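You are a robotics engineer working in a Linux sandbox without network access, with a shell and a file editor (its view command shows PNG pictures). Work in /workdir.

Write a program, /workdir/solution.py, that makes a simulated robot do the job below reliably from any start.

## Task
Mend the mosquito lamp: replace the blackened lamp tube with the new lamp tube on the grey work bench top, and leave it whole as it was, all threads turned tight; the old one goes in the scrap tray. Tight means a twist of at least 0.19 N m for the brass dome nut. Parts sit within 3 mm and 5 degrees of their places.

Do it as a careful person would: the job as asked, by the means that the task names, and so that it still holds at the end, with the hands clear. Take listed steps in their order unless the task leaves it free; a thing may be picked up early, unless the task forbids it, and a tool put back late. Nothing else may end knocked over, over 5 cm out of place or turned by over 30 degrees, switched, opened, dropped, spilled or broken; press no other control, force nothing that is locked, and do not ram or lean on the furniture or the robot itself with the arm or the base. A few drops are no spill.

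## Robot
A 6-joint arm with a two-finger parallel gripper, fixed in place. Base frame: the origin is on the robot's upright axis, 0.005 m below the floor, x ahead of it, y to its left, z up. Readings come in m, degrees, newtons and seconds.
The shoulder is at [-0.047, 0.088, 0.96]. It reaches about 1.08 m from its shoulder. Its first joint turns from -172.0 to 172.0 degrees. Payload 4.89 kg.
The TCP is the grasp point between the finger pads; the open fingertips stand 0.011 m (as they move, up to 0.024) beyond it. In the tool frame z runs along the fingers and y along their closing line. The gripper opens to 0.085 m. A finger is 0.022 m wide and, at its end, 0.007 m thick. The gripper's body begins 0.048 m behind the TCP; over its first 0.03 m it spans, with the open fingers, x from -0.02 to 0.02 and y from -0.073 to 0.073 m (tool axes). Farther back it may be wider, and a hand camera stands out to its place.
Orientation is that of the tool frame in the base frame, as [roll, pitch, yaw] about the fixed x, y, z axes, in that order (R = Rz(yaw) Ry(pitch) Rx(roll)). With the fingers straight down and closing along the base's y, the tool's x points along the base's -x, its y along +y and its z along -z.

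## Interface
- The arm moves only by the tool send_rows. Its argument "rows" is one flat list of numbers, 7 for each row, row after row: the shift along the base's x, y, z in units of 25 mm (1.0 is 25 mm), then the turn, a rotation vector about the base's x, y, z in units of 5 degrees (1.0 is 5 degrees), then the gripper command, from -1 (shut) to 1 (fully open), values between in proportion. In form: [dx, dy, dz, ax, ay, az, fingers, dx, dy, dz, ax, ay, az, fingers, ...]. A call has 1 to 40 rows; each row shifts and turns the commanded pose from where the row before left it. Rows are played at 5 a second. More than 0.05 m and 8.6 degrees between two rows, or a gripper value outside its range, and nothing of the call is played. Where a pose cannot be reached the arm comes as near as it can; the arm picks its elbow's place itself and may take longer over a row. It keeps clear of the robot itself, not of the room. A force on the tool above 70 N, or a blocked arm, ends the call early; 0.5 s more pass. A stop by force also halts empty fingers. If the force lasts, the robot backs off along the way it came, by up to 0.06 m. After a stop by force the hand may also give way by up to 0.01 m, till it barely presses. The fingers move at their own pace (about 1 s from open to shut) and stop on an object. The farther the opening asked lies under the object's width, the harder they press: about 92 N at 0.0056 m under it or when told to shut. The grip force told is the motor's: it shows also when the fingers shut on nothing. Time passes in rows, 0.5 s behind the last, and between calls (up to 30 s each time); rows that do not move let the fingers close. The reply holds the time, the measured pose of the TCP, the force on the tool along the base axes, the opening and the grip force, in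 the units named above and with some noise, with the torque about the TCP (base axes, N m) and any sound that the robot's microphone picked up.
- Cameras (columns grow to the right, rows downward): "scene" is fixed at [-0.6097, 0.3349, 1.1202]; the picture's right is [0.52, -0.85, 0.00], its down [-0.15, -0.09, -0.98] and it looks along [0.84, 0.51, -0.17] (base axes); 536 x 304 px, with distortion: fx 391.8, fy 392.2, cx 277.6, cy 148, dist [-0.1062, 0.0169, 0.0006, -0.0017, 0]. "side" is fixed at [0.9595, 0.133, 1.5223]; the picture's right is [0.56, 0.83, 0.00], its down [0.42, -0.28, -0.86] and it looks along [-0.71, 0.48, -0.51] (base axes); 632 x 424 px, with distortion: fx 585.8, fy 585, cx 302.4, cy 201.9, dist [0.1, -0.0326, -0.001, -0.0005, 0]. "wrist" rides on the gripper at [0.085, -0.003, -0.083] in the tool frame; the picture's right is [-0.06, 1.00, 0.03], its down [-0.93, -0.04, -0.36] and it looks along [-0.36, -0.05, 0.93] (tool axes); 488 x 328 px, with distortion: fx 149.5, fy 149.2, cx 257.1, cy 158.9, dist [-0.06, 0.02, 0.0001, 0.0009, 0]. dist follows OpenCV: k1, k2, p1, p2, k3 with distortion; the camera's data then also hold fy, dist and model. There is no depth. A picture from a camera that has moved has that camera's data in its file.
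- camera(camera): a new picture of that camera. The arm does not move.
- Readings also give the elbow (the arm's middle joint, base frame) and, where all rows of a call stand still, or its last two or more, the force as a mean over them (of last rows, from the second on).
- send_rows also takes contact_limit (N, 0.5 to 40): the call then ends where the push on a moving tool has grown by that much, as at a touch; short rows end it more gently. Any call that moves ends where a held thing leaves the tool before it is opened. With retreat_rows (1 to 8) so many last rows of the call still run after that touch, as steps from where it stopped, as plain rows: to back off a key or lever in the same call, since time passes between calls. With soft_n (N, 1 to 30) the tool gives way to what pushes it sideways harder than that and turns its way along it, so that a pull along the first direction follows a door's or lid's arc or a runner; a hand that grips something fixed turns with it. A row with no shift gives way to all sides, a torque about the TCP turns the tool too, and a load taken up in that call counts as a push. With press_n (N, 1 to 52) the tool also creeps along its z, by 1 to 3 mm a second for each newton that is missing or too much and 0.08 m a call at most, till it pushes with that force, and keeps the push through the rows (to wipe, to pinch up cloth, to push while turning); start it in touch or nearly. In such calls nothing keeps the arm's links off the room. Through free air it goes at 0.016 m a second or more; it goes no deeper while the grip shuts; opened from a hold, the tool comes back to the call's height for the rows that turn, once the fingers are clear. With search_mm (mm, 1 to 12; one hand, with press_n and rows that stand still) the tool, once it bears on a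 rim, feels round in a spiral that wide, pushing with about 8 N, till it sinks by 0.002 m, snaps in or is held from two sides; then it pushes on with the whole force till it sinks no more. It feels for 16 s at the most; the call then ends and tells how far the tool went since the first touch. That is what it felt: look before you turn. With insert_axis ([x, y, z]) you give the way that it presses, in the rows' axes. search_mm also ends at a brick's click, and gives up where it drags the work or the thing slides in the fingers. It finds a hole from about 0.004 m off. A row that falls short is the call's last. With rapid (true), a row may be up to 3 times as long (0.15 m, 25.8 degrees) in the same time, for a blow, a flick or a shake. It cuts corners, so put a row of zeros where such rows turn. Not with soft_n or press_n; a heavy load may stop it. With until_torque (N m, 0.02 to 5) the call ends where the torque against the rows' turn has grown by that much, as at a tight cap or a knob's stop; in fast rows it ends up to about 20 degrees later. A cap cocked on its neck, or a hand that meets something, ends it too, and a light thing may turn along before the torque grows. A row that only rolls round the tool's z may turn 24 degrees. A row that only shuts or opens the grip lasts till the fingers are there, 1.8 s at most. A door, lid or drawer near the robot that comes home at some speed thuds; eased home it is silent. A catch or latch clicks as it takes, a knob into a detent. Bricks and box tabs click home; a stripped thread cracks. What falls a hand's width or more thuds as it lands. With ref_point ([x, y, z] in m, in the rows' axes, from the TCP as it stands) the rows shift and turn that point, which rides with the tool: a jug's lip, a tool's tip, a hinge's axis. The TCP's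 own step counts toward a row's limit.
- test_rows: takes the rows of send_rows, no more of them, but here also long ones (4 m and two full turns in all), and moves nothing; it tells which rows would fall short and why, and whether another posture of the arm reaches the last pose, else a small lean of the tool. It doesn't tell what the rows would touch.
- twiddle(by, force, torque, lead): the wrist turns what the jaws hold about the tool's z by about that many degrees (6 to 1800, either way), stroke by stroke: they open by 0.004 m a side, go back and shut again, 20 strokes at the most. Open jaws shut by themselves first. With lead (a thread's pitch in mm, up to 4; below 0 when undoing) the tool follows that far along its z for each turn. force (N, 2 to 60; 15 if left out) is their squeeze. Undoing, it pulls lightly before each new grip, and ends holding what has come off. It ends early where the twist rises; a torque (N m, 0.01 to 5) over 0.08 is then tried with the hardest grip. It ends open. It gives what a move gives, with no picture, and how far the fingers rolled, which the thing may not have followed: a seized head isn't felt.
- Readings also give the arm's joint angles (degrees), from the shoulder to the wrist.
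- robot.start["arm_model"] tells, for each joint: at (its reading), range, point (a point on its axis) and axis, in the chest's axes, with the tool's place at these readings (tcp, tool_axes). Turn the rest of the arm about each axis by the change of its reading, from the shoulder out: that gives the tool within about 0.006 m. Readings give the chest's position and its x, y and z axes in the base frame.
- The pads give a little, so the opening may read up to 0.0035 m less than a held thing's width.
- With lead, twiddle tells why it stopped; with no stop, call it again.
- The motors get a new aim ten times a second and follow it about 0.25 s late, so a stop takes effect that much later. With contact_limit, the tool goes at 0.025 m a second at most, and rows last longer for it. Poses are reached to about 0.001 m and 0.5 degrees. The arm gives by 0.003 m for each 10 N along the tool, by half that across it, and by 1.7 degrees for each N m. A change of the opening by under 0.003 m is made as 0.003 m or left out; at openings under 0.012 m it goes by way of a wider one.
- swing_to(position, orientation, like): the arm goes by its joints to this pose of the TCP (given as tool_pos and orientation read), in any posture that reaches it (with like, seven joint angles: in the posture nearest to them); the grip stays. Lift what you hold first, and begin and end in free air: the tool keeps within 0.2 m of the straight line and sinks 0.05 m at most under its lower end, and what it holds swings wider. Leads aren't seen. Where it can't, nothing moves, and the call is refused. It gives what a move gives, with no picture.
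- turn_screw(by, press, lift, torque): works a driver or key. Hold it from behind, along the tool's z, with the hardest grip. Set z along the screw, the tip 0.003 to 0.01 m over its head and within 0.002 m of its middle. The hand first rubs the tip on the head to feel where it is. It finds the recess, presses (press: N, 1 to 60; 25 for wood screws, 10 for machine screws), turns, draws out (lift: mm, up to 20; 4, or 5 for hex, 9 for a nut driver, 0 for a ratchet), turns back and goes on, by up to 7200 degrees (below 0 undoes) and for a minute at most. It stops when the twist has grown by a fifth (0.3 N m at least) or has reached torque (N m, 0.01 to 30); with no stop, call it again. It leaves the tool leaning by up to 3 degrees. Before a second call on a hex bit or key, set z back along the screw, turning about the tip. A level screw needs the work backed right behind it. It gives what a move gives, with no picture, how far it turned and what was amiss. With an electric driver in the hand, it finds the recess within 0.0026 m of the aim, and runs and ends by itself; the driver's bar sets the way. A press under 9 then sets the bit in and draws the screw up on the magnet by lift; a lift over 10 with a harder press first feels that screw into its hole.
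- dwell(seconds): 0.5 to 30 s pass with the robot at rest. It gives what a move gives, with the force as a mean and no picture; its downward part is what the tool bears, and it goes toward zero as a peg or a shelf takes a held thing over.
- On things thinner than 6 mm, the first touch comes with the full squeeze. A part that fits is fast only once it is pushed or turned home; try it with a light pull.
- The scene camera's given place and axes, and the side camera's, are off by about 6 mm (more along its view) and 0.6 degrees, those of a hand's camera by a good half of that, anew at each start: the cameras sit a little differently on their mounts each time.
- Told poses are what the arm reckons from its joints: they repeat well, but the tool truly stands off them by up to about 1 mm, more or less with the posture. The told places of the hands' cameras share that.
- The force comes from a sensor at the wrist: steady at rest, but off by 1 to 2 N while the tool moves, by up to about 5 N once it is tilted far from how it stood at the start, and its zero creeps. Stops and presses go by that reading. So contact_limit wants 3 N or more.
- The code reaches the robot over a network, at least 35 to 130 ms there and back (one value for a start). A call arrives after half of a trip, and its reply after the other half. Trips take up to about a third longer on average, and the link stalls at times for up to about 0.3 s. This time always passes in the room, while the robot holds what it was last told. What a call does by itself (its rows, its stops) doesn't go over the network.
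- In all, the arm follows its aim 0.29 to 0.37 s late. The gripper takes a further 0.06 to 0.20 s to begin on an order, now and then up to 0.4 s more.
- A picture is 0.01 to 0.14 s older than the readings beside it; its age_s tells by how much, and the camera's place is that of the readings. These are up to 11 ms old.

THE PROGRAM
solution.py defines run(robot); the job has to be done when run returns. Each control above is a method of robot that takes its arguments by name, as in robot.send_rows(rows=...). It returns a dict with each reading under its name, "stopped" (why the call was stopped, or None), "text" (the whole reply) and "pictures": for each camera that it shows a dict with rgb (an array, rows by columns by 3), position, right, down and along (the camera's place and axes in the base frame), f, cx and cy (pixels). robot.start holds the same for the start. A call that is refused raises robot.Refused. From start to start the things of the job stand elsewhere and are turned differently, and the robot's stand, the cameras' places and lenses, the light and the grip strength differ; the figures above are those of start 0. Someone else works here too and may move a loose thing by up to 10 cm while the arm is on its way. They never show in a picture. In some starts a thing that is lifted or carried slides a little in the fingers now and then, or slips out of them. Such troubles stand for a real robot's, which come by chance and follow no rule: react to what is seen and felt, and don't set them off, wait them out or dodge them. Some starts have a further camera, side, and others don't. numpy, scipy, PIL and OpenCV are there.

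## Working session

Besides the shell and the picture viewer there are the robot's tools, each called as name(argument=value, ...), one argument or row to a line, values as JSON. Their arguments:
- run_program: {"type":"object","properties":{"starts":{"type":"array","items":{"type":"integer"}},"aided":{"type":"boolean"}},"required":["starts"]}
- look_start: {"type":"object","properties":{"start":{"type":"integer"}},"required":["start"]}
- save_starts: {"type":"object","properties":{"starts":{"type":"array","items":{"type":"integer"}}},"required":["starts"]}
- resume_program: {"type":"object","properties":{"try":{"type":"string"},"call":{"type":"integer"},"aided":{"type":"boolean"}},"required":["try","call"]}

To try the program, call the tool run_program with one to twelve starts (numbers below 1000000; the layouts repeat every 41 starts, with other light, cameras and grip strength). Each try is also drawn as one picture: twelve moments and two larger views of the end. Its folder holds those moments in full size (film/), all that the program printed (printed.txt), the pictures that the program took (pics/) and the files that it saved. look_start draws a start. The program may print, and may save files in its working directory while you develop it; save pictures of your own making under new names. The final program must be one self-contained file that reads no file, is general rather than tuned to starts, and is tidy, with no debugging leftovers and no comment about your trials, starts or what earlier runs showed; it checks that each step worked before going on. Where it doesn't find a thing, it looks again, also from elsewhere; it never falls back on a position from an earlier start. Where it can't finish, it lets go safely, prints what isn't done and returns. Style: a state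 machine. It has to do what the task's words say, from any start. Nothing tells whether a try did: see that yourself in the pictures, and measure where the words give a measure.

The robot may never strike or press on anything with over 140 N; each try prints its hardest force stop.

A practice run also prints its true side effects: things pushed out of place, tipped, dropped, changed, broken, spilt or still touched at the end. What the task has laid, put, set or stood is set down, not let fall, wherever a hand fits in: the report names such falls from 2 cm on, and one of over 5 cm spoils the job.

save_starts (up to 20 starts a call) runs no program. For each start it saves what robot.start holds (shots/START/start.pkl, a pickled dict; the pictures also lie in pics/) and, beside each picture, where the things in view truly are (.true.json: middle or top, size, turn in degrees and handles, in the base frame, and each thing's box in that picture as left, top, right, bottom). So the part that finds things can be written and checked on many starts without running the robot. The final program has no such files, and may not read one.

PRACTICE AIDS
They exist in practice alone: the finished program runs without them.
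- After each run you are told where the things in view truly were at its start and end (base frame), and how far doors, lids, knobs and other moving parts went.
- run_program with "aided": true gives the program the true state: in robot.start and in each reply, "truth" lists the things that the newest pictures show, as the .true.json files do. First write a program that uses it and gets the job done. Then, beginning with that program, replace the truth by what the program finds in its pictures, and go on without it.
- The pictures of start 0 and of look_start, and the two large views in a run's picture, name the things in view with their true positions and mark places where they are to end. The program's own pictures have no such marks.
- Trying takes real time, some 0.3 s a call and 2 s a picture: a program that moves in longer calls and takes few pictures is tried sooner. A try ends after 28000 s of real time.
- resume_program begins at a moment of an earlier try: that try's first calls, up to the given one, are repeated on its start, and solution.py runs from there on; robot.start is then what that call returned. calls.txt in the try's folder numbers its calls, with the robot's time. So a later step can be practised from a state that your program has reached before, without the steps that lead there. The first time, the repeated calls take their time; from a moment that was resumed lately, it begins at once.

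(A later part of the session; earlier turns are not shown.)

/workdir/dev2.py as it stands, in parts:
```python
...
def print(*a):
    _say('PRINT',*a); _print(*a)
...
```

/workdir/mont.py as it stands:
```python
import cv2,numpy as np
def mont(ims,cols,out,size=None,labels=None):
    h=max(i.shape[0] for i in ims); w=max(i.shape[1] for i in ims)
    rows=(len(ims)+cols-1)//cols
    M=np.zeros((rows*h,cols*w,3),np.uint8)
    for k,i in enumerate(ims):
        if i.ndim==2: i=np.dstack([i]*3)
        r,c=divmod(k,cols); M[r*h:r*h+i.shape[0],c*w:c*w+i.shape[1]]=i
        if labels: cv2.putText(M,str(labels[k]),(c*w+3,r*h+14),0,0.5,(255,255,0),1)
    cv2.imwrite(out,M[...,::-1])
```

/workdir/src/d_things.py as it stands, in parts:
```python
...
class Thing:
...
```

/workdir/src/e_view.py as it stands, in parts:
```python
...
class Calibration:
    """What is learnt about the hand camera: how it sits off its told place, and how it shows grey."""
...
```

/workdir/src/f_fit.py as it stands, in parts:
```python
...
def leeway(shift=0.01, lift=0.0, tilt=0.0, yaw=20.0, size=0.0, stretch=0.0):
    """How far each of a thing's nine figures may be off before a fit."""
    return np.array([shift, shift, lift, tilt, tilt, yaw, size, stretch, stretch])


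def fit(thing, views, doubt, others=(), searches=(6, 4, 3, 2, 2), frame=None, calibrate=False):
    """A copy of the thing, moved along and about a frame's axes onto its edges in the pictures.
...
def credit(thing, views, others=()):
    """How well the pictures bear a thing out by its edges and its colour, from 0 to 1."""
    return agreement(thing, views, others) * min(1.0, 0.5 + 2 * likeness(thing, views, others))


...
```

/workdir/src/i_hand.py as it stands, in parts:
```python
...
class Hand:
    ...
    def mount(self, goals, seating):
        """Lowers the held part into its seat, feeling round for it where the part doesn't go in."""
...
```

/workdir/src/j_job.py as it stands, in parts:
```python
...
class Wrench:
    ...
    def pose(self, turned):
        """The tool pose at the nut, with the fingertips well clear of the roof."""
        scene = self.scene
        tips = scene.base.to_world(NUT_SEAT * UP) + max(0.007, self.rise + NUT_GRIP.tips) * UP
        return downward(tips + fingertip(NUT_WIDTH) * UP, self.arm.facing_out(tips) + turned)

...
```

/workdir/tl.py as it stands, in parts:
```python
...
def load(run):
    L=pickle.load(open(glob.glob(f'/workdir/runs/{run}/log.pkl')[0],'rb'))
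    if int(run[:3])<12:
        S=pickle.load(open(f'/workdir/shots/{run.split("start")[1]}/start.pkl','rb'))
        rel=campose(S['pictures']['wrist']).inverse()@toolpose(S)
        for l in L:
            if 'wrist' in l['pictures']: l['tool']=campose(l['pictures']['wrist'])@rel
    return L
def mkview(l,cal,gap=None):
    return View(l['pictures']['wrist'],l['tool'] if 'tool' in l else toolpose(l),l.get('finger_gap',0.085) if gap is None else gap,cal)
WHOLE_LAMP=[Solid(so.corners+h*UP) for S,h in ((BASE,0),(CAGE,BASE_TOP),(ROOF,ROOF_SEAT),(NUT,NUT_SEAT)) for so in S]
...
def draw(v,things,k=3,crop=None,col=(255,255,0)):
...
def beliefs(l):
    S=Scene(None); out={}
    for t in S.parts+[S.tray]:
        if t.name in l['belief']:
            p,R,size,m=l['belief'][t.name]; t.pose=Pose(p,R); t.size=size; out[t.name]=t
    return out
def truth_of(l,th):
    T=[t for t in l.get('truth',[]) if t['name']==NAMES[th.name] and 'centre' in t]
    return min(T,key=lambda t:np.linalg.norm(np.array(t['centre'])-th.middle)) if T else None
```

```bash
cd /workdir && cat src/j_job.py; cat dev2.py
```

```text
# ---------------------------------------------------------------- the nut

STROKE = 270.0          # degrees that the wrist turns the nut in one go
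SNUG = 0.1              # N m
TIGHT = 0.3             # N m, aimed at
TIGHT_ENOUGH = 0.23     # N m, the 0.19 asked for and a margin for the sensor


class Wrench:
    """Turns the nut on its rod. Every grip on it also tells where the lamp's axis is."""

    def __init__(self, arm, scene, hand):
        self.arm, self.scene, self.hand = arm, scene, hand

    @property
    def rise(self):
        return self.scene.seats[self.scene.nut][2] - NUT_SEAT

    def set_rise(self, rise):
        self.scene.seats[self.scene.nut] = (NUT_SEAT + np.clip(rise, 0, THREAD)) * UP
        self.scene.place_lamp(self.scene.base.pose)

    def pose(self, turned):
        """The tool pose at the nut, with the fingertips well clear of the roof."""
        scene = self.scene
        tips = scene.base.to_world(NUT_SEAT * UP) + max(0.007, self.rise + NUT_GRIP.tips) * UP
        return downward(tips + fingertip(NUT_WIDTH) * UP, self.arm.facing_out(tips) + turned)

    def approach(self, turned):
        self.arm.opening = NUT_WIDTH + LEEWAY
        self.hand.go_over(self.pose(turned))
        self.scene.confirm(self.scene.base, self.scene.look())
        self.hand.move(self.pose(turned), step=0.002, contact_limit=4)

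    def grip(self, turned):
        arm = self.arm
        if arm.opening < NUT_WIDTH:
            arm.fingers(NUT_WIDTH + LEEWAY)
        self.hand.move(Pose(self.pose(turned).p, arm.aim.R), step=0.005)
        swing = turned + arm.reach.posture(arm.aim)[1]
        if abs(swing) > 10:
            arm.roll(swing, 23)
        arm.settle(self.pose(turned))
        self.hand.close_on(self.scene.nut, NUT_WIDTH * self.scene.scale)
        self.feel_axis()

    def feel_axis(self):
        across, base = unit(flat(self.arm.pose.R[:, 1])), self.scene.base.pose
        self.scene.place_lamp(base.shifted(across * (across @ (self.arm.pose.p - base.p))))

    def bear_down(self, newtons):
        self.hand.move(self.arm.aim.shifted((self.arm.force[2] - newtons) * self.arm.GIVE[2] * UP), step=0.002, rest=2)

    def centre(self):
        self.approach(45)
        self.grip(45)
        self.grip(-45)

    def undo(self):
        """Unscrews the nut and lifts it off."""
        arm, scene = self.arm, self.scene
        self.centre()
        arm.fingers(0.0)
        self.bear_down(15)
        arm.roll(30, 4)
        self.bear_down(0)
        for _ in range(14):
            self.grip(-STROKE / 2)
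            self.bear_down(2)
            arm.roll(STROKE, 15)
            self.feel_axis()
            self.set_rise(self.rise + LEAD * STROKE / 360)
            if self.rise > 0.75 * THREAD and self.comes_off():
                return
        raise Trouble("the nut does not come off")

    def comes_off(self):
        self.arm.wait()
        self.bear_down(0)
        if not self.hand.lift(self.scene.nut, self.scene.nut.pose, pull=4):
            return False
        self.set_rise(THREAD)
        return True

    def run_down(self):
        """Turns the nut on till it is snug. Returns whether it has come all the way down to the roof."""
        arm, early_stops = self.arm, 0
        self.centre()
        for _ in range(14):
            self.grip(STROKE / 2)
            self.bear_down(8)
            stopped = arm.roll(-STROKE, 8, until_torque=SNUG)
            self.feel_axis()
            self.set_rise(self.rise - LEAD * (STROKE / 2 + arm.reach.posture(arm.pose)[1]) / 360)
            if stopped and self.rise < THREAD / 3:
                return True
            early_stops += bool(stopped)
            if early_stops > 1:
                break
        return False

    def steady_twist(self):
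        readings = []
        for _ in range(3):
            self.arm.wait()
            readings.append(self.arm.twist)
        return float(np.median(readings))

    def tighten(self, twist, press):
        """Turns the snug nut on up to a twist, bearing down to keep the lamp still. Returns whether it bore that."""
        arm = self.arm
        self.centre()
        arm.fingers(0.0)
        at_rest = np.clip(self.steady_twist(), -0.1, 0.1)
        self.bear_down(press)
        self.bear_down(press)
        stopped = arm.roll(-18, 2, until_torque=float(twist - at_rest))
        self.hand.let_go()
        return bool(stopped)


# ---------------------------------------------------------------- the job

class Repair:
    """The state machine. Each state does one step, checks it and returns the next state."""

    TRIES = 6

    def __init__(self, robot):
        self.arm = Arm(robot)
        self.scene = Scene(self.arm)
        self.hand = Hand(self.arm, self.scene)
        self.wrench = Wrench(self.arm, self.scene, self.hand)
        self.views = []
        self.scrapped = False
        self.twist = 0.0
        self.step_back = {self.measure_lamp: self.find_lamp, self.tighten_nut: self.run_nut_down}

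    def run(self):
        state, upset, failures = self.find_lamp, False, Counter()
        while state:
            try:
                if upset:
                    self.recover()
                state, upset = state(), False
            except (Trouble, self.arm.robot.Refused) as trouble:
                print(f"{state.__name__}: {trouble}")
                failures[state] += 1
                if failures[state] >= self.TRIES:
                    self.give_up()
                    return
                state, upset = self.step_back.get(state, state), True

    def recover(self):
        """Brings about what every state starts from: an empty hand over things whose places are known."""
        scene, hand, thing = self.scene, self.hand, self.hand.held
        self.arm.wait()
        if thing and self.arm.squeeze > 3 and hand.lift(thing, self.arm.pose @ hand.hold, pull=10):
            hand.set_down()
        else:
            hand.let_go()
            if thing:
                thing.pose = upright(scene.under(thing.pose.p), thing.pose.yaw)
                scene.locate(thing)
        if scene.bench:
            scene.locate(scene.base)

    def give_up(self):
        scene = self.scene
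        undone = [f"the {part.name} is not on the lamp"
                  for part in (scene.new_tube, scene.cage, scene.roof, scene.nut) if part not in scene.mounted]
        if not self.scrapped:
            undone.append("the blackened tube is not in the scrap tray")
        if self.twist < TIGHT_ENOUGH:
            undone.append("the dome nut is not tightened")
        print("Not done: " + "; ".join(undone or ["the last check of the lamp"]))
        self.hand.put_down_anyhow()

    def find_lamp(self):
        """Sweeps the camera over the bench, then circles the likeliest place till that stays the likeliest."""
        scene = self.scene
        ahead, views = bearing(self.arm.robot.start["tool_pos"]), []
        for bearings in ((-36, -12, 12, 36), (60, 85), (-60, -85)):
            views += [scene.look_from(0.7 * heading(ahead + aside), OVERVIEW + 0.06) for aside in bearings]
            middle = scene.under(0.76 * heading(ahead + np.mean(bearings)))
            scene.calibration.grey = bench_grey(views, lattice(middle, 0.55, 0, 0.01).reshape(-1, 3))
            lamp = scene.likeliest_lamp(views, middle)
            for _ in range(3 if lamp else 0):
                spot = scene.under(lamp.middle)
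                self.views = scene.wide_views(spot, 0.2) + views
                lamp = scene.likeliest_lamp(self.views, spot) or lamp
                if span(lamp.middle - spot) < 0.1 and credit(lamp, self.views) > 0.8 * CREDIBLE:
                    scene.level = lamp.pose.p[2]
                    scene.place_lamp(lamp.pose, lamp.size)
                    return self.measure_lamp
        raise Trouble("the lamp is not to be found")

    def measure_lamp(self):
        """Views from all sides give the lamp's place and size and the camera's mount; a touch gives the height."""
        arm, scene, hand = self.arm, self.scene, self.hand
        close = scene.close_views(scene.base.pose.p, (-135, -45, 45, 135))
        views = self.views[:6] + close
        lamp = fit(scene.lamp, views, leeway(lift=0.01, size=0.04), searches=(8, 6, 4, 3, 2, 2), calibrate=True)
        if min(credit(lamp, [view]) for view in close) < 0.7 * CREDIBLE:
            scene.calibration.mount = np.zeros(6)
            raise Trouble("the lamp is not where it was seen")
        scene.level = lamp.pose.p[2]
        scene.place_lamp(lamp.pose, lamp.size + 0.006)

        arm.opening = 0.045
        plate = scene.roof.to_world(PLATE[1] * UP) + fingertip(arm.opening) * UP
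        facing = arm.facing_out(plate)
        pose = downward(plate, facing + wrap(lamp.pose.yaw + 90 - facing, 180))
        hand.go_over(pose)
        scene.confirm(scene.base, scene.look())
        hand.move(pose.shifted(0.012 * UP), **WARY)
        if not hand.touch(0.024):
            raise Trouble("the fingers did not find the lamp's roof")
        error = (arm.pose.p[2] - plate[2]) * UP
        hand.move(hand.raised(pose))
        scene.calibration.mount[:3] += views[0].told.R.T @ error
        scene.level += error[2]
        scene.place_lamp(lamp.pose.shifted(error))
        self.views += close
        return self.survey_bench

    def survey_bench(self):
        """Finds the new tube, the tray and the free room on the bench."""
        scene, centre = self.scene, self.scene.base.pose.p
        views, self.views = self.views or scene.wide_views(centre, 0.3) + scene.wide_views(centre, 0.12), []
        scene.calibration.grey = bench_grey(views, lattice(centre, 0.16, 0, 0.005).reshape(-1, 3))
        for thing in (scene.tray, scene.new_tube):
            found = guesses(thing, views, centre, 0.45, others=scene.others(thing), count=1)
            if not found:
                raise Trouble(f"the {thing.name} is not to be seen")
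            thing.pose = found[0].pose
            scene.locate(thing)
        scene.bench = Bench(views, centre, scene.others())
        return self.remove_nut

    def remove_nut(self):
        if self.scene.nut in self.scene.mounted:
            self.wrench.undo()
            self.hand.set_down()
        return self.remove_roof

    def remove(self, part, grip):
        if part in self.scene.mounted:
            self.hand.take(part, self.hand.grips(part, grip))
            self.hand.set_down()

    def remove_roof(self):
        self.remove(self.scene.roof, ROOF_GRIP)
        return self.remove_cage

    def remove_cage(self):
        self.remove(self.scene.cage, CAGE_GRIP)
        return self.tell_tubes_apart

    def tell_tubes_apart(self):
        """The blackened tube is the one whose glass is much darker just over the foot than higher up."""
        scene = self.scene
        sockets = [np.array([side * SOCKET_X, 0, BASE_TOP + 0.0005]) for side in (1, -1)]
        broadside = wrap(scene.base.pose.yaw + 90 - self.arm.facing_out(scene.base.pose.p), 180)
        views = []
        for turns, back in (((-20, 20), 0.07), ((-50, 0, 50), 0.12)):
            views += scene.close_views(scene.base.pose.p, broadside + np.array(turns), back)
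            scene.confirm(scene.base, views[-1])
            soot = [np.mean([sootiness(view, scene.base, socket) for view in views]) for socket in sockets]
            if abs(soot[0] - soot[1]) > 0.3:
                bad, good = sockets if soot[0] > soot[1] else sockets[::-1]
                scene.seats.update({scene.old_tube: bad, scene.new_tube: bad, scene.sound_tube: good})
                scene.mounted |= {scene.old_tube, scene.sound_tube}
                scene.place_lamp(scene.base.pose)
                return self.scrap_old_tube
        raise Trouble("neither tube looks blackened")

    def scrap_old_tube(self):
        scene, hand, tube = self.scene, self.hand, self.scene.old_tube
        scene.locate(scene.tray)
        if tube not in scene.mounted:
            self.scrapped = scene.tray_cover() > 0.08
            if self.scrapped:
                return self.fit_new_tube
            scene.locate(tube)
        hand.take(tube, hand.grips(tube, TUBE_GRIP))
        hand.lay_in_tray()
        return self.scrap_old_tube

    def refit(self, part, grip, seating, yaws=(0,)):
        scene, hand = self.scene, self.hand
        goals = [scene.seat(part) @ upright(0 * UP, yaw) for yaw in yaws]
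        hand.take(part, hand.grips(part, grip, goals=goals))
        away = unit(flat(goals[0].p - scene.base.pose.p))
        tools = [hand.tool_for(goal) for goal in goals]
        hand.mount([(200 * away @ tool.R[:, 0] - abs(self.arm.reach.posture(tool)[1]), goal)
                    for tool, goal in zip(tools, goals)], seating)

    def fit_new_tube(self):
        scene, hand, tube = self.scene, self.hand, self.scene.new_tube
        scene.locate(tube)
        if tube not in scene.mounted and max((mark for mark, _ in hand.grips(tube, TUBE_GRIP)), default=-1) < -0.005:
            pitches = range(-35, 36, 5)
            hand.take(tube, hand.grips(tube, TUBE_GRIP, pitches) + hand.grips(tube, TUBE_PINCH, pitches))
            hand.set_down()
            scene.locate(tube)
        if tube not in scene.mounted:
            self.refit(tube, TUBE_GRIP, TUBE_SEATING, (0, 180))
        return self.fit_cage

    def fit_cage(self):
        self.scene.locate(self.scene.cage)
        if self.scene.cage not in self.scene.mounted:
            self.refit(self.scene.cage, CAGE_GRIP, CAGE_SEATING)
        return self.fit_roof

    def fit_roof(self):
        self.scene.locate(self.scene.roof)
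        if self.scene.roof not in self.scene.mounted:
            self.refit(self.scene.roof, ROOF_GRIP, ROOF_SEATING)
        return self.fit_nut

    def fit_nut(self):
        self.scene.locate(self.scene.nut)
        if self.scene.nut not in self.scene.mounted:
            self.refit(self.scene.nut, NUT_GRIP, NUT_SEATING, range(0, 360, 30))
        return self.run_nut_down

    def run_nut_down(self):
        """A nut that binds on its way down, or never takes, is taken off again and put on anew."""
        if self.scene.nut not in self.scene.mounted:
            return self.fit_nut
        home = self.wrench.run_down()
        self.hand.let_go()
        if not home:
            self.wrench.undo()
            raise Trouble("the nut does not run down its thread")
        return self.tighten_nut

    def tighten_nut(self):
        """The nut has to bear the twist twice. If the lamp turns along, the hand bears down harder."""
        scene, press, borne = self.scene, 16.0, []
        for twist in (TIGHT, TIGHT, TIGHT, TIGHT_ENOUGH, TIGHT_ENOUGH):
            yaw = scene.base.pose.yaw
            if self.wrench.tighten(twist, press):
                borne.append(twist)
            scene.locate(scene.base)
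            if len(borne) == 2:
                self.twist = min(borne)
                return self.inspect
            if abs(wrap(scene.base.pose.yaw - yaw)) > 3:
                press = min(press + 12, 40)
        raise Trouble("the nut does not get tight")

    def inspect(self):
        scene = self.scene
        view = scene.look()
        for part in (scene.roof, scene.nut):
            scene.confirm(part, view)
        self.hand.move(self.hand.raised(self.arm.aim, OVERVIEW))
        print(f"The lamp is mended; its nut took a twist of {self.twist:.2f} N m.")
        return None


def run(robot):
    Repair(robot).run()


# ================================================================ DEV LOGGING
import pickle, traceback, time as _time
_NAMES={'lamp base':'mosquito lamp base','lamp':'mosquito lamp base','cage':'lamp cage','roof':'lamp roof','dome nut':'brass dome nut','new tube':'lamp tube','blackened tube':'blackened lamp tube','scrap tray':'scrap tray'}
_G={'log':[],'txt':[],'truth':[],'job':None}
def _say(*a):
    _G['txt'].append('%6.1f #%d '%(_G['job'].arm.reading['t'],_G['job'].arm.robot.n)+' '.join(str(x) for x in a))
def _f(v,k=1e3): return '['+' '.join('%.1f'%(x*k) for x in v)+']'
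def _err(th):
    T=[t for t in _G['truth'] if t['name']==_NAMES.get(th.name) and 'centre' in t]
    if not T or th.pose is None: return ''
    m=_G['job'].scene.base.at(th.pose).middle if th.name=='lamp' else th.middle
    t=min(T,key=lambda t:np.linalg.norm(np.array(t['centre'])-m))
    return 'ERR%s yaw %.1f tilt %.1f/%s'%(_f(m-t['centre']),wrap(th.pose.yaw-t['yaw'],180) if th.name!='dome nut' else 0,th.pose.tilt,t['tilt'])
class _Robot:
    def __init__(s,r): s.r=r; s.start=r.start; s.Refused=r.Refused; s.n=0
    def camera(s,**k):
        r=s.r.camera(**k); s.n+=1; J=_G['job']; _G['truth']=r.get('truth',[])
        S=J.scene
        _G['log'].append(dict(r,**{x:J.arm.reading[x] for x in ('tool_pos','orientation','finger_gap','t')},tag=_G.get('state'),mount=S.calibration.mount.copy(),grey=S.calibration.grey.copy(),level=S.level,held=J.hand.held and J.hand.held.name,
            belief={t.name:(t.pose.p,t.pose.R,t.size,t in S.mounted) for t in S.others()}))
        return r
    def send_rows(s,**k):
        r=s.r.send_rows(**k); s.n+=1
        snd=[l for l in r['text'].split('\n') if 'sound' in l.lower() or 'heard' in l.lower()]
        if r['stopped'] or snd or np.linalg.norm(r['contact_force'])>20: _say('      stop',(r['stopped'] or '')[:70],r['contact_force'],'z %.4f'%(r['tool_pos'][2]-_G['job'].scene.level),snd or '')
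        return r
def _wrap(cls,name,after=None,before=None):
    f=getattr(cls,name) if cls else globals()[name]
    def g(*a,**k):
        if before: before(*a,**k)
        r=f(*a,**k)
        if after: after(r,*a,**k)
        return r
    g.__name__=name
    if cls: setattr(cls,name,g)
    else: globals()[name]=g
for _n,_v in list(vars(Repair).items()):
    if callable(_v) and _v.__code__.co_argcount==1 and _n not in ('run',):
        _wrap(Repair,_n,before=lambda s,_n=_n:(_G.update(state=_n),_say('STATE',_n)))
_G['cr']=[]
_wrap(None,'agreement',lambda r,th,v,o=():_G['cr'].append([r,None,th]))
_wrap(None,'likeness',lambda r,*a:_G['cr'][-1].__setitem__(1,r))
def _crs(n=4):
    out=[]
    for a,l,t in sorted(_G['cr'],key=lambda c:-c[0]):
        if all(np.linalg.norm(t.middle-o[2].middle)>0.006 or abs(wrap(t.pose.yaw-o[2].pose.yaw,180))>15 for o in out): out.append((a,l,t))
    return ' '.join('%.2f/%.2f@%.0f'%(a,l or 0,1e3*np.linalg.norm(t.middle-out[0][2].middle)) for a,l,t in out[:n])
_clr=lambda *a,**k:_G['cr'].clear()
_wrap(Scene,'recognise',lambda r,s,th,v,*a,**k:_say('  recognise',th.name,'pic',len(_G['log'])-1,len(v),_crs(),_err(r) if r else 'NONE'),_clr)
_conf=Scene.confirm
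def _confirm(s,th,*a,**k):
    _G['cr'].clear(); r=None
    try:
        r=_conf(s,th,*a,**k); return r
    finally: _say('  confirm',th.name,'pic',len(_G['log'])-1,'%.2f'%_G['cr'][-1][0],_crs(2),*(('d',_f((r.p-th.pose.p)[:2]),'%.1f'%wrap(r.yaw-th.pose.yaw),_err(th.at(r))) if r else ('FAILED',_err(th))))
Scene.confirm=_confirm
def _b4(s,*a,**k): _G['cr'].clear(); _G['hold']=s.hold; _G['was']=replace(s.held)
_wrap(Hand,'study',lambda r,s,*a,**k:_say('  study',s.held.name,'pic',len(_G['log'])-1,' '.join('%.2f'%c[0] for c in _G['cr']),_err(_G['was']),'' if np.linalg.norm(s.hold.p-_G['hold'].p)<0.001 and np.linalg.norm(turn_vector(s.hold.R@_G['hold'].R.T))<3 else 'SLID %s %s -> %s'%(_f(s.hold.p-_G['hold'].p),_f(turn_vector(s.hold.R@_G['hold'].R.T),1),_err(s.held))),_b4)
_wrap(Hand,'close_on',lambda r,s,th,w,*a:th.name=='dome nut' and th in s.scene.mounted or _say('  close',th.name,'gap-w %.1f'%((s.arm.gap-w)*1e3),s.arm.squeeze,s.arm.force,'j6 %.0f'%s.arm.reach.posture(s.arm.pose)[1]))
_wrap(Hand,'touch',lambda r,s,*a:_say('    touch',r,s.held and ('bottom %.1f'%((s.held.pose.p[2]-s.scene.level)*1e3)+(' seat '+_f(s.scene.seat(s.held).inverse().apply(s.held.pose.p)) if s.held in s.scene.seats and span(s.held.pose.p-s.scene.base.pose.p)<0.04 else ''))))
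_wrap(Wrench,'feel_axis',lambda r,s:_G['ax'].append('%.1f'%(span(s.scene.base.pose.p-_G['b'])*1e3)),lambda s:_G.update(b=s.scene.base.pose.p,ax=_G.get('ax',[])))
for _n in ('undo','run_down','tighten'): _wrap(Wrench,_n,lambda r,s,_n=_n:_say('  wrench',_n,r,'rise %.1f'%(s.rise*1e3),'axis',' '.join(_G.pop('ax',[])),s.arm.force,s.arm.squeeze,_err(s.scene.base)))
_wrap(Wrench,'steady_twist',lambda r,s:_G.setdefault('ax',[]).append('%.2f/%.0f/%.1f'%(r,s.arm.force[2],(s.arm.pose.p[2]-s.pose(0).p[2])*1e3)))
_wrap(Scene,'tray_cover',lambda r,s:_say('  cover %.2f'%r))
_wrap(Wrench,'comes_off',lambda r,s:_say('    comes_off',r))
_wrap(None,'sootiness',lambda r,*a:_say('    soot %.2f'%r))
_wrap(Repair,'measure_lamp',lambda r,s:_say('  lamp',_err(s.scene.base),'scale %.3f'%s.scene.scale,_f(s.scene.calibration.mount[:3]),_f(s.scene.calibration.mount[3:],1)))
_wrap(Repair,'find_lamp',lambda r,s:_say('  found',_crs(),_err(s.scene.base)),_clr)
_print=print
def print(*a):
    _say('PRINT',*a); _print(*a)
def run(robot):
    J=_G['job']=Repair(_Robot(robot))
    try:
        J.run()
        J.scene.look(); J.arm.robot.camera(camera='scene')
        _say('END',[(t['name'][-6:],t['centre'],t['yaw'],t['tilt']) for t in _G['truth'] if t['name'] in _NAMES.values() and 'centre' in t])
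    except BaseException:
        _say(traceback.format_exc()); _print(traceback.format_exc()[-600:])
    finally:
        open('dev.txt','w').write('\n'.join(_G['txt'])+'\n'); pickle.dump(_G['log'],open('log.pkl','wb'))
```

```bash
cd /workdir && cat runs/016_start44/dev.txt | cut -c1-250 | head -60; cat ov.py; cat st.py; cat d.sh; cat tl.py
```

```text
   0.0 #0 STATE find_lamp
  36.8 #20   found 0.65/0.78@0 0.46/0.76@15 0.36/0.78@20 0.36/0.77@34 ERR[-5.5 -5.5 12.4] yaw 1.1 tilt 0.0/0
  36.8 #20 STATE measure_lamp
  63.1 #28 PRINT measure_lamp: the lamp is not where it was seen
  63.1 #28 STATE recover
  67.7 #31 STATE find_lamp
 106.2 #51   found 0.64/0.79@0 0.42/0.76@28 0.38/0.77@25 0.37/0.69@18 ERR[-5.5 -5.7 12.5] yaw 0.9 tilt 0.0/0
 106.2 #51 STATE measure_lamp
 132.3 #59 PRINT measure_lamp: the lamp is not where it was seen
 132.3 #59 STATE recover
 137.1 #62 STATE find_lamp
 175.0 #82   found 0.65/0.78@0 0.42/0.76@27 0.38/0.77@25 0.36/0.67@23 ERR[-5.6 -5.8 12.9] yaw 0.9 tilt 0.0/0
 175.0 #82 STATE measure_lamp
 199.6 #90 PRINT measure_lamp: the lamp is not where it was seen
 199.6 #90 STATE recover
 204.2 #93 STATE find_lamp
 243.6 #113   found 0.65/0.79@0 0.44/0.76@25 0.37/0.78@24 0.36/0.76@27 ERR[-5.5 -5.7 12.7] yaw 1.0 tilt 0.0/0
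 243.6 #113 STATE measure_lamp
 269.3 #121 PRINT measure_lamp: the lamp is not where it was seen
 269.3 #121 STATE recover
 273.9 #124 STATE find_lamp
 311.6 #144   found 0.65/0.78@0 0.45/0.77@24 0.38/0.69@19 0.37/0.77@25 ERR[-5.5 -5.7 12.8] yaw 1.0 tilt 0.0/0
 311.6 #144 STATE measure_lamp
 335.9 #152 PRINT measure_lamp: the lamp is not where it was seen
 335.9 #152 STATE recover
 340.4 #155 STATE find_lamp
 380.0 #175   found 0.65/0.78@0 0.42/0.74@29 0.37/0.75@25 0.35/0.74@27 ERR[-5.4 -5.6 12.3] yaw 1.0 tilt 0.0/0
 380.0 #175 STATE measure_lamp
 405.8 #183 PRINT measure_lamp: the lamp is not where it was seen
 405.8 #183 STATE give_up
 405.8 #183 PRINT Not done: the new tube is not on the lamp; the blackened tube is not in the scrap tray; the dome nut is not tightened
 409.2 #187 END [('p base', [0.476, 0.749, 0.819], -74.0, 0), ('p tube', [0.279, 0.852, 0.787], 78.0, 0), ('p tube', [0.469, 0.771, 0.806], -74.0, 0), ('p cage', [0.476, 0.749, 0.813], -74.0, 0), ('p roof', [0.476, 0.749, 0.875], -74.0, 0), ('me nut'
# ov.py "RUN:idx,idx RUN:idx" [thing|-] [w h k] [nodraw]
from tl import *
ims=[];lab=[]
name=sys.argv[2] if len(sys.argv)>2 else '-'
w,h,k=map(float,sys.argv[3:6]) if len(sys.argv)>5 else (100,100,4)
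for spec in sys.argv[1].split():
    run,idx=spec.split(':'); L=load(run)
    for i in eval('['+idx+']'):
        l=L[i]; v=view(l); B=beliefs(l)
        ims.append(draw(v,[] if len(sys.argv)>6 else list(B.values()),k,None if name=='-' else (B[name].middle,w,h),col=(0,255,255))); lab.append(run.split('start')[1]+':%d'%i)
mont(ims,max(1,min(len(ims),int(1650//ims[0].shape[1]))),'v/a.png',labels=lab)
# summary of runs: st.py GLOB
import sys,glob,re,pickle,numpy as np
for r in sorted(glob.glob('/workdir/runs/'+sys.argv[1]),key=lambda r:(r[:18],int(r.split('start')[1]))):
    T=open(r+'/dev.txt').read().split('\n'); st=None; pr={}; ex=[]
    for l in T:
        if ' STATE ' in l: st=l.split()[-1]; pr.setdefault(st,[]).append(0)
        if 'touch' in l and 'seat' in l: pr[st][-1]+=1
        if 'SLID' in l: ex.append('slid:'+l.split('study ')[1].split(' pic')[0].split()[-1]+l.split('SLID ')[1].split(' [')[0].replace(' ',','))
        if 'wrench tighten' in l: ex.append('T=%.2f'%float(l.split('tighten')[1].split()[0]))
        if 'heard' in l: ex.append(l.split('heard:')[1].strip(" ']")+'@'+st)
        if 'Traceback' in l: ex.append('CRASH')
    print(r.split('/')[-1],' '.join(k.replace('fit_','')+str(v).replace(' ','') for k,v in pr.items() if sum(v)>1 or len(v)>1),' '.join(ex))
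    if len(sys.argv)>2:
        last={}; prev=None
        for i,l in enumerate(pickle.load(open(r+'/log.pkl','rb'))):
            b=[t for t in l.get('truth',[]) if t['name']=='mosquito lamp base']
            for t in l.get('truth',[]):
                if 'centre' not in t or t['name'] in('thumb nut',) or 'pump' in t['name']: continue
                c=np.array(t['centre']); n=t['name']
                if n=='lamp tube' and (not b or np.linalg.norm(c-b[0]['centre'])<0.04): continue
                if n in last and np.linalg.norm(last[n]-c)>0.015 and not l['held'] and not prev: print('   moved',n,i,l['tag'],(c-last[n]).round(3))
                last[n]=c
            prev=l['held']
#!/bin/sh
# d.sh RUN [grep -v pattern]
cut -c1-190 runs/$1/dev.txt | sed 's/the force on the tool changed by as much as was.*//; s/stopped in row/r/' | grep -v "${2:-XXXX}"
import pickle,glob,time,sys
from mont import mont
for f in sorted(glob.glob('/workdir/src/*.py')): exec(compile(open(f).read(),f,'exec'))
np.set_printoptions(precision=3,suppress=True,linewidth=170)
def toolpose(l): return Pose(np.array(l['tool_pos']),Rotation.from_euler('xyz',l['orientation'],degrees=True).as_matrix())
def campose(p): return Pose(np.array(p['position']),Rotation.from_matrix(np.column_stack([p['right'],p['down'],p['along']])).as_matrix())
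def load(run):
    L=pickle.load(open(glob.glob(f'/workdir/runs/{run}/log.pkl')[0],'rb'))
    if int(run[:3])<12:
        S=pickle.load(open(f'/workdir/shots/{run.split("start")[1]}/start.pkl','rb'))
        rel=campose(S['pictures']['wrist']).inverse()@toolpose(S)
        for l in L:
            if 'wrist' in l['pictures']: l['tool']=campose(l['pictures']['wrist'])@rel
    return L
def mkview(l,cal,gap=None):
    return View(l['pictures']['wrist'],l['tool'] if 'tool' in l else toolpose(l),l.get('finger_gap',0.085) if gap is None else gap,cal)
WHOLE_LAMP=[Solid(so.corners+h*UP) for S,h in ((BASE,0),(CAGE,BASE_TOP),(ROOF,ROOF_SEAT),(NUT,NUT_SEAT)) for so in S]
SH={'mosquito lamp base':(BASE,'green'),'lamp cage':(CAGE,'dark'),'lamp roof':(ROOF,'green'),'brass dome nut':(NUT,'brass'),'lamp tube':(TUBE,'violet'),'blackened lamp tube':(TUBE,'violet'),'scrap tray':(TRAY,'red')}
def truths(L):
    out=[]
    for l in L:
        for t in l['truth']:
            if t['name'] in SH and 'centre' in t and not any(o['name']==t['name'] and np.linalg.norm(np.array(o['centre'])-t['centre'])<0.003 for o in out): out.append(t)
    return out
def tthing(t,s=1.0):
    return Thing(t['name'],*SH[t['name']],upright([*t['centre'][:2],t['foot_top_z'][0]],t['yaw']),np.ones(3)*s)
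def draw(v,things,k=3,crop=None,col=(255,255,0)):
    im=cv2.resize(v.rgb.astype(np.uint8),None,fx=k,fy=k,interpolation=cv2.INTER_CUBIC)
    eye=v.camera.p
    for th in things:
        for so in th.solids:
            P,_,w=so.edges(th.to_own(eye)); P=th.to_world(P)
            if not len(P): continue
            h=np.any([o.hides(eye,P,-0.0004) for o in things],axis=0)
            for u in v.pixels(P[~h]):
                if np.abs(u).max()<2000: cv2.circle(im,tuple(((u+0.5)*k-0.5).round().astype(int).tolist()),1 if k>2 else 0,col,-1)
    if crop is not None:
        c=np.clip((v.pixels(crop[0])+0.5)*k,0,np.array(im.shape[1::-1])-1)
        im=cv2.getRectSubPix(im,(int(crop[1]*k),int(crop[2]*k)),tuple(c.round().tolist()))
    return im
def calibrated(s):
    L=load(f'007_start{s}'); cal=Calibration(); V=[mkview(l,cal) for l in L]; T=truths(L)
    m,p,yaw,sc=pickle.load(open('/workdir/cal.pkl','rb'))[s]
    b=[t for t in T if t['name']=='mosquito lamp base'][0]
    dz=b['foot_top_z'][0]-p[2]; cal.mount=m.copy(); cal.mount[:3]+=V[5].told.R.T@(dz*UP)
    lamp=Thing('lamp',WHOLE_LAMP,'green',upright(p+dz*UP,yaw),np.ones(3)*(sc+0.003))
    tube=tthing([t for t in T if t['name']=='lamp tube' and span(np.array(t['centre'])-p)>0.06][0],sc+0.006)
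    tr=[t for l in L for t in l['truth'] if t['name']=='scrap tray' and 'top' in t][0]
    tray=Thing('tray',TRAY,'red',upright(flat(tr['top'])+lamp.pose.p[2]*UP,tr['yaw']),np.array([(tr['size'][0]+0.01)/0.13,(tr['size'][1]+0.01)/0.089,1]))
    return V,cal,lamp,tube,tray
def mapim(B,c,k=3):
    n=131; h=np.zeros((n,n)); ij=lambda P:tuple(np.clip(((P-c)[:,:2]/0.008).round().astype(int)+65,0,n-1).T)
    np.maximum.at(h,ij(B.clutter),B.clutter[:,2]-c[2]+0.008)
    im=cv2.applyColorMap((h*900).clip(0,255).astype(np.uint8),cv2.COLORMAP_JET)[...,::-1].copy(); im[h==0]=120; im[ij(B.spots)]=255
    return cv2.resize(im.transpose(1,0,2)[:,::-1],None,fx=k,fy=k,interpolation=0)
NAMES={'lamp base':'mosquito lamp base','cage':'lamp cage','roof':'lamp roof','dome nut':'brass dome nut','new tube':'lamp tube','sound tube':'lamp tube','blackened tube':'blackened lamp tube','scrap tray':'scrap tray'}
def view(l): return mkview(l,Calibration(l['mount'].copy(),l['grey'].copy()))
def beliefs(l):
    S=Scene(None); out={}
    for t in S.parts+[S.tray]:
        if t.name in l['belief']:
            p,R,size,m=l['belief'][t.name]; t.pose=Pose(p,R); t.size=size; out[t.name]=t
    return out
def truth_of(l,th):
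    T=[t for t in l.get('truth',[]) if t['name']==NAMES[th.name] and 'centre' in t]
    return min(T,key=lambda t:np.linalg.norm(np.array(t['centre'])-th.middle)) if T else None
```

```bash
cd /workdir && cat > t20.py <<'E'
from tl import *
L=load('016_start44')
cal=Calibration(np.zeros(6),L[12]['grey'].copy())
V=[mkview(l,cal) for l in L[:14]]
B=beliefs(L[12]); b=B['lamp base']
lamp=Thing('lamp',WHOLE_LAMP,'green',b.pose,b.size)
t=truth_of(L[12],b); print(t, b.size, b.pose.p)
views=V[4:10]+V[10:14]
def rep(l): print('err',(l.pose.p-[*t['centre'][:2],t['foot_top_z'][0]])*1e3,l.size[0],cal.mount[:3]*1e3,cal.mount[3:],np.array([credit(l,[v]) for v in views]))
rep(lamp)
l=fit(lamp,views,leeway(lift=0.01,size=0.04),searches=(8,6,4,3,2,2),calibrate=True); rep(l)
ims=[draw(v,[l],3,(l.middle,130,130),col=(0,255,255)) for v in views[2:]]
mont(ims,4,'v/a.png')
for k in range(3):
    l=fit(l,views,leeway(lift=0.01,size=0.04),searches=(8,6,4,3,2,2),calibrate=True); rep(l)
E
python t20.py
```

```text
{'name': 'mosquito lamp base', 'centre': [0.476, 0.749, 0.819], 'size': [0.143, 0.099, 0.162], 'yaw': -74.0, 'tilt': 0, 'foot_top_z': [0.738, 0.9]} [1.003 1.003 1.003] [0.47  0.743 0.751]
err [-5.541 -5.524 13.5  ] 1.002707561791554 [0. 0. 0.] [0. 0. 0.] [0.648 0.726 0.639 0.71  0.621 0.584 0.176 0.136 0.419 0.106]
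err [-1.162 -1.543 10.922] 1.0080788047565357 [0.327 4.996 1.691] [ 0.127 -0.211  0.383] [0.686 0.774 0.721 0.746 0.657 0.689 0.318 0.641 0.505 0.148]
err [0.56  0.187 9.065] 1.0127799324918458 [-2.181  5.762  3.047] [-0.024  0.074  0.462] [0.718 0.763 0.72  0.751 0.657 0.688 0.637 0.662 0.756 0.692]
err [0.56  0.187 8.805] 1.012804251398886 [-2.173  5.652  3.274] [-0.024  0.074  0.462] [0.718 0.763 0.72  0.751 0.657 0.687 0.636 0.665 0.756 0.692]
err [0.561 0.185 8.767] 1.0128280784486423 [-2.17   5.639  3.308] [-0.024  0.073  0.462] [0.716 0.763 0.72  0.751 0.657 0.688 0.636 0.666 0.756 0.691]
```

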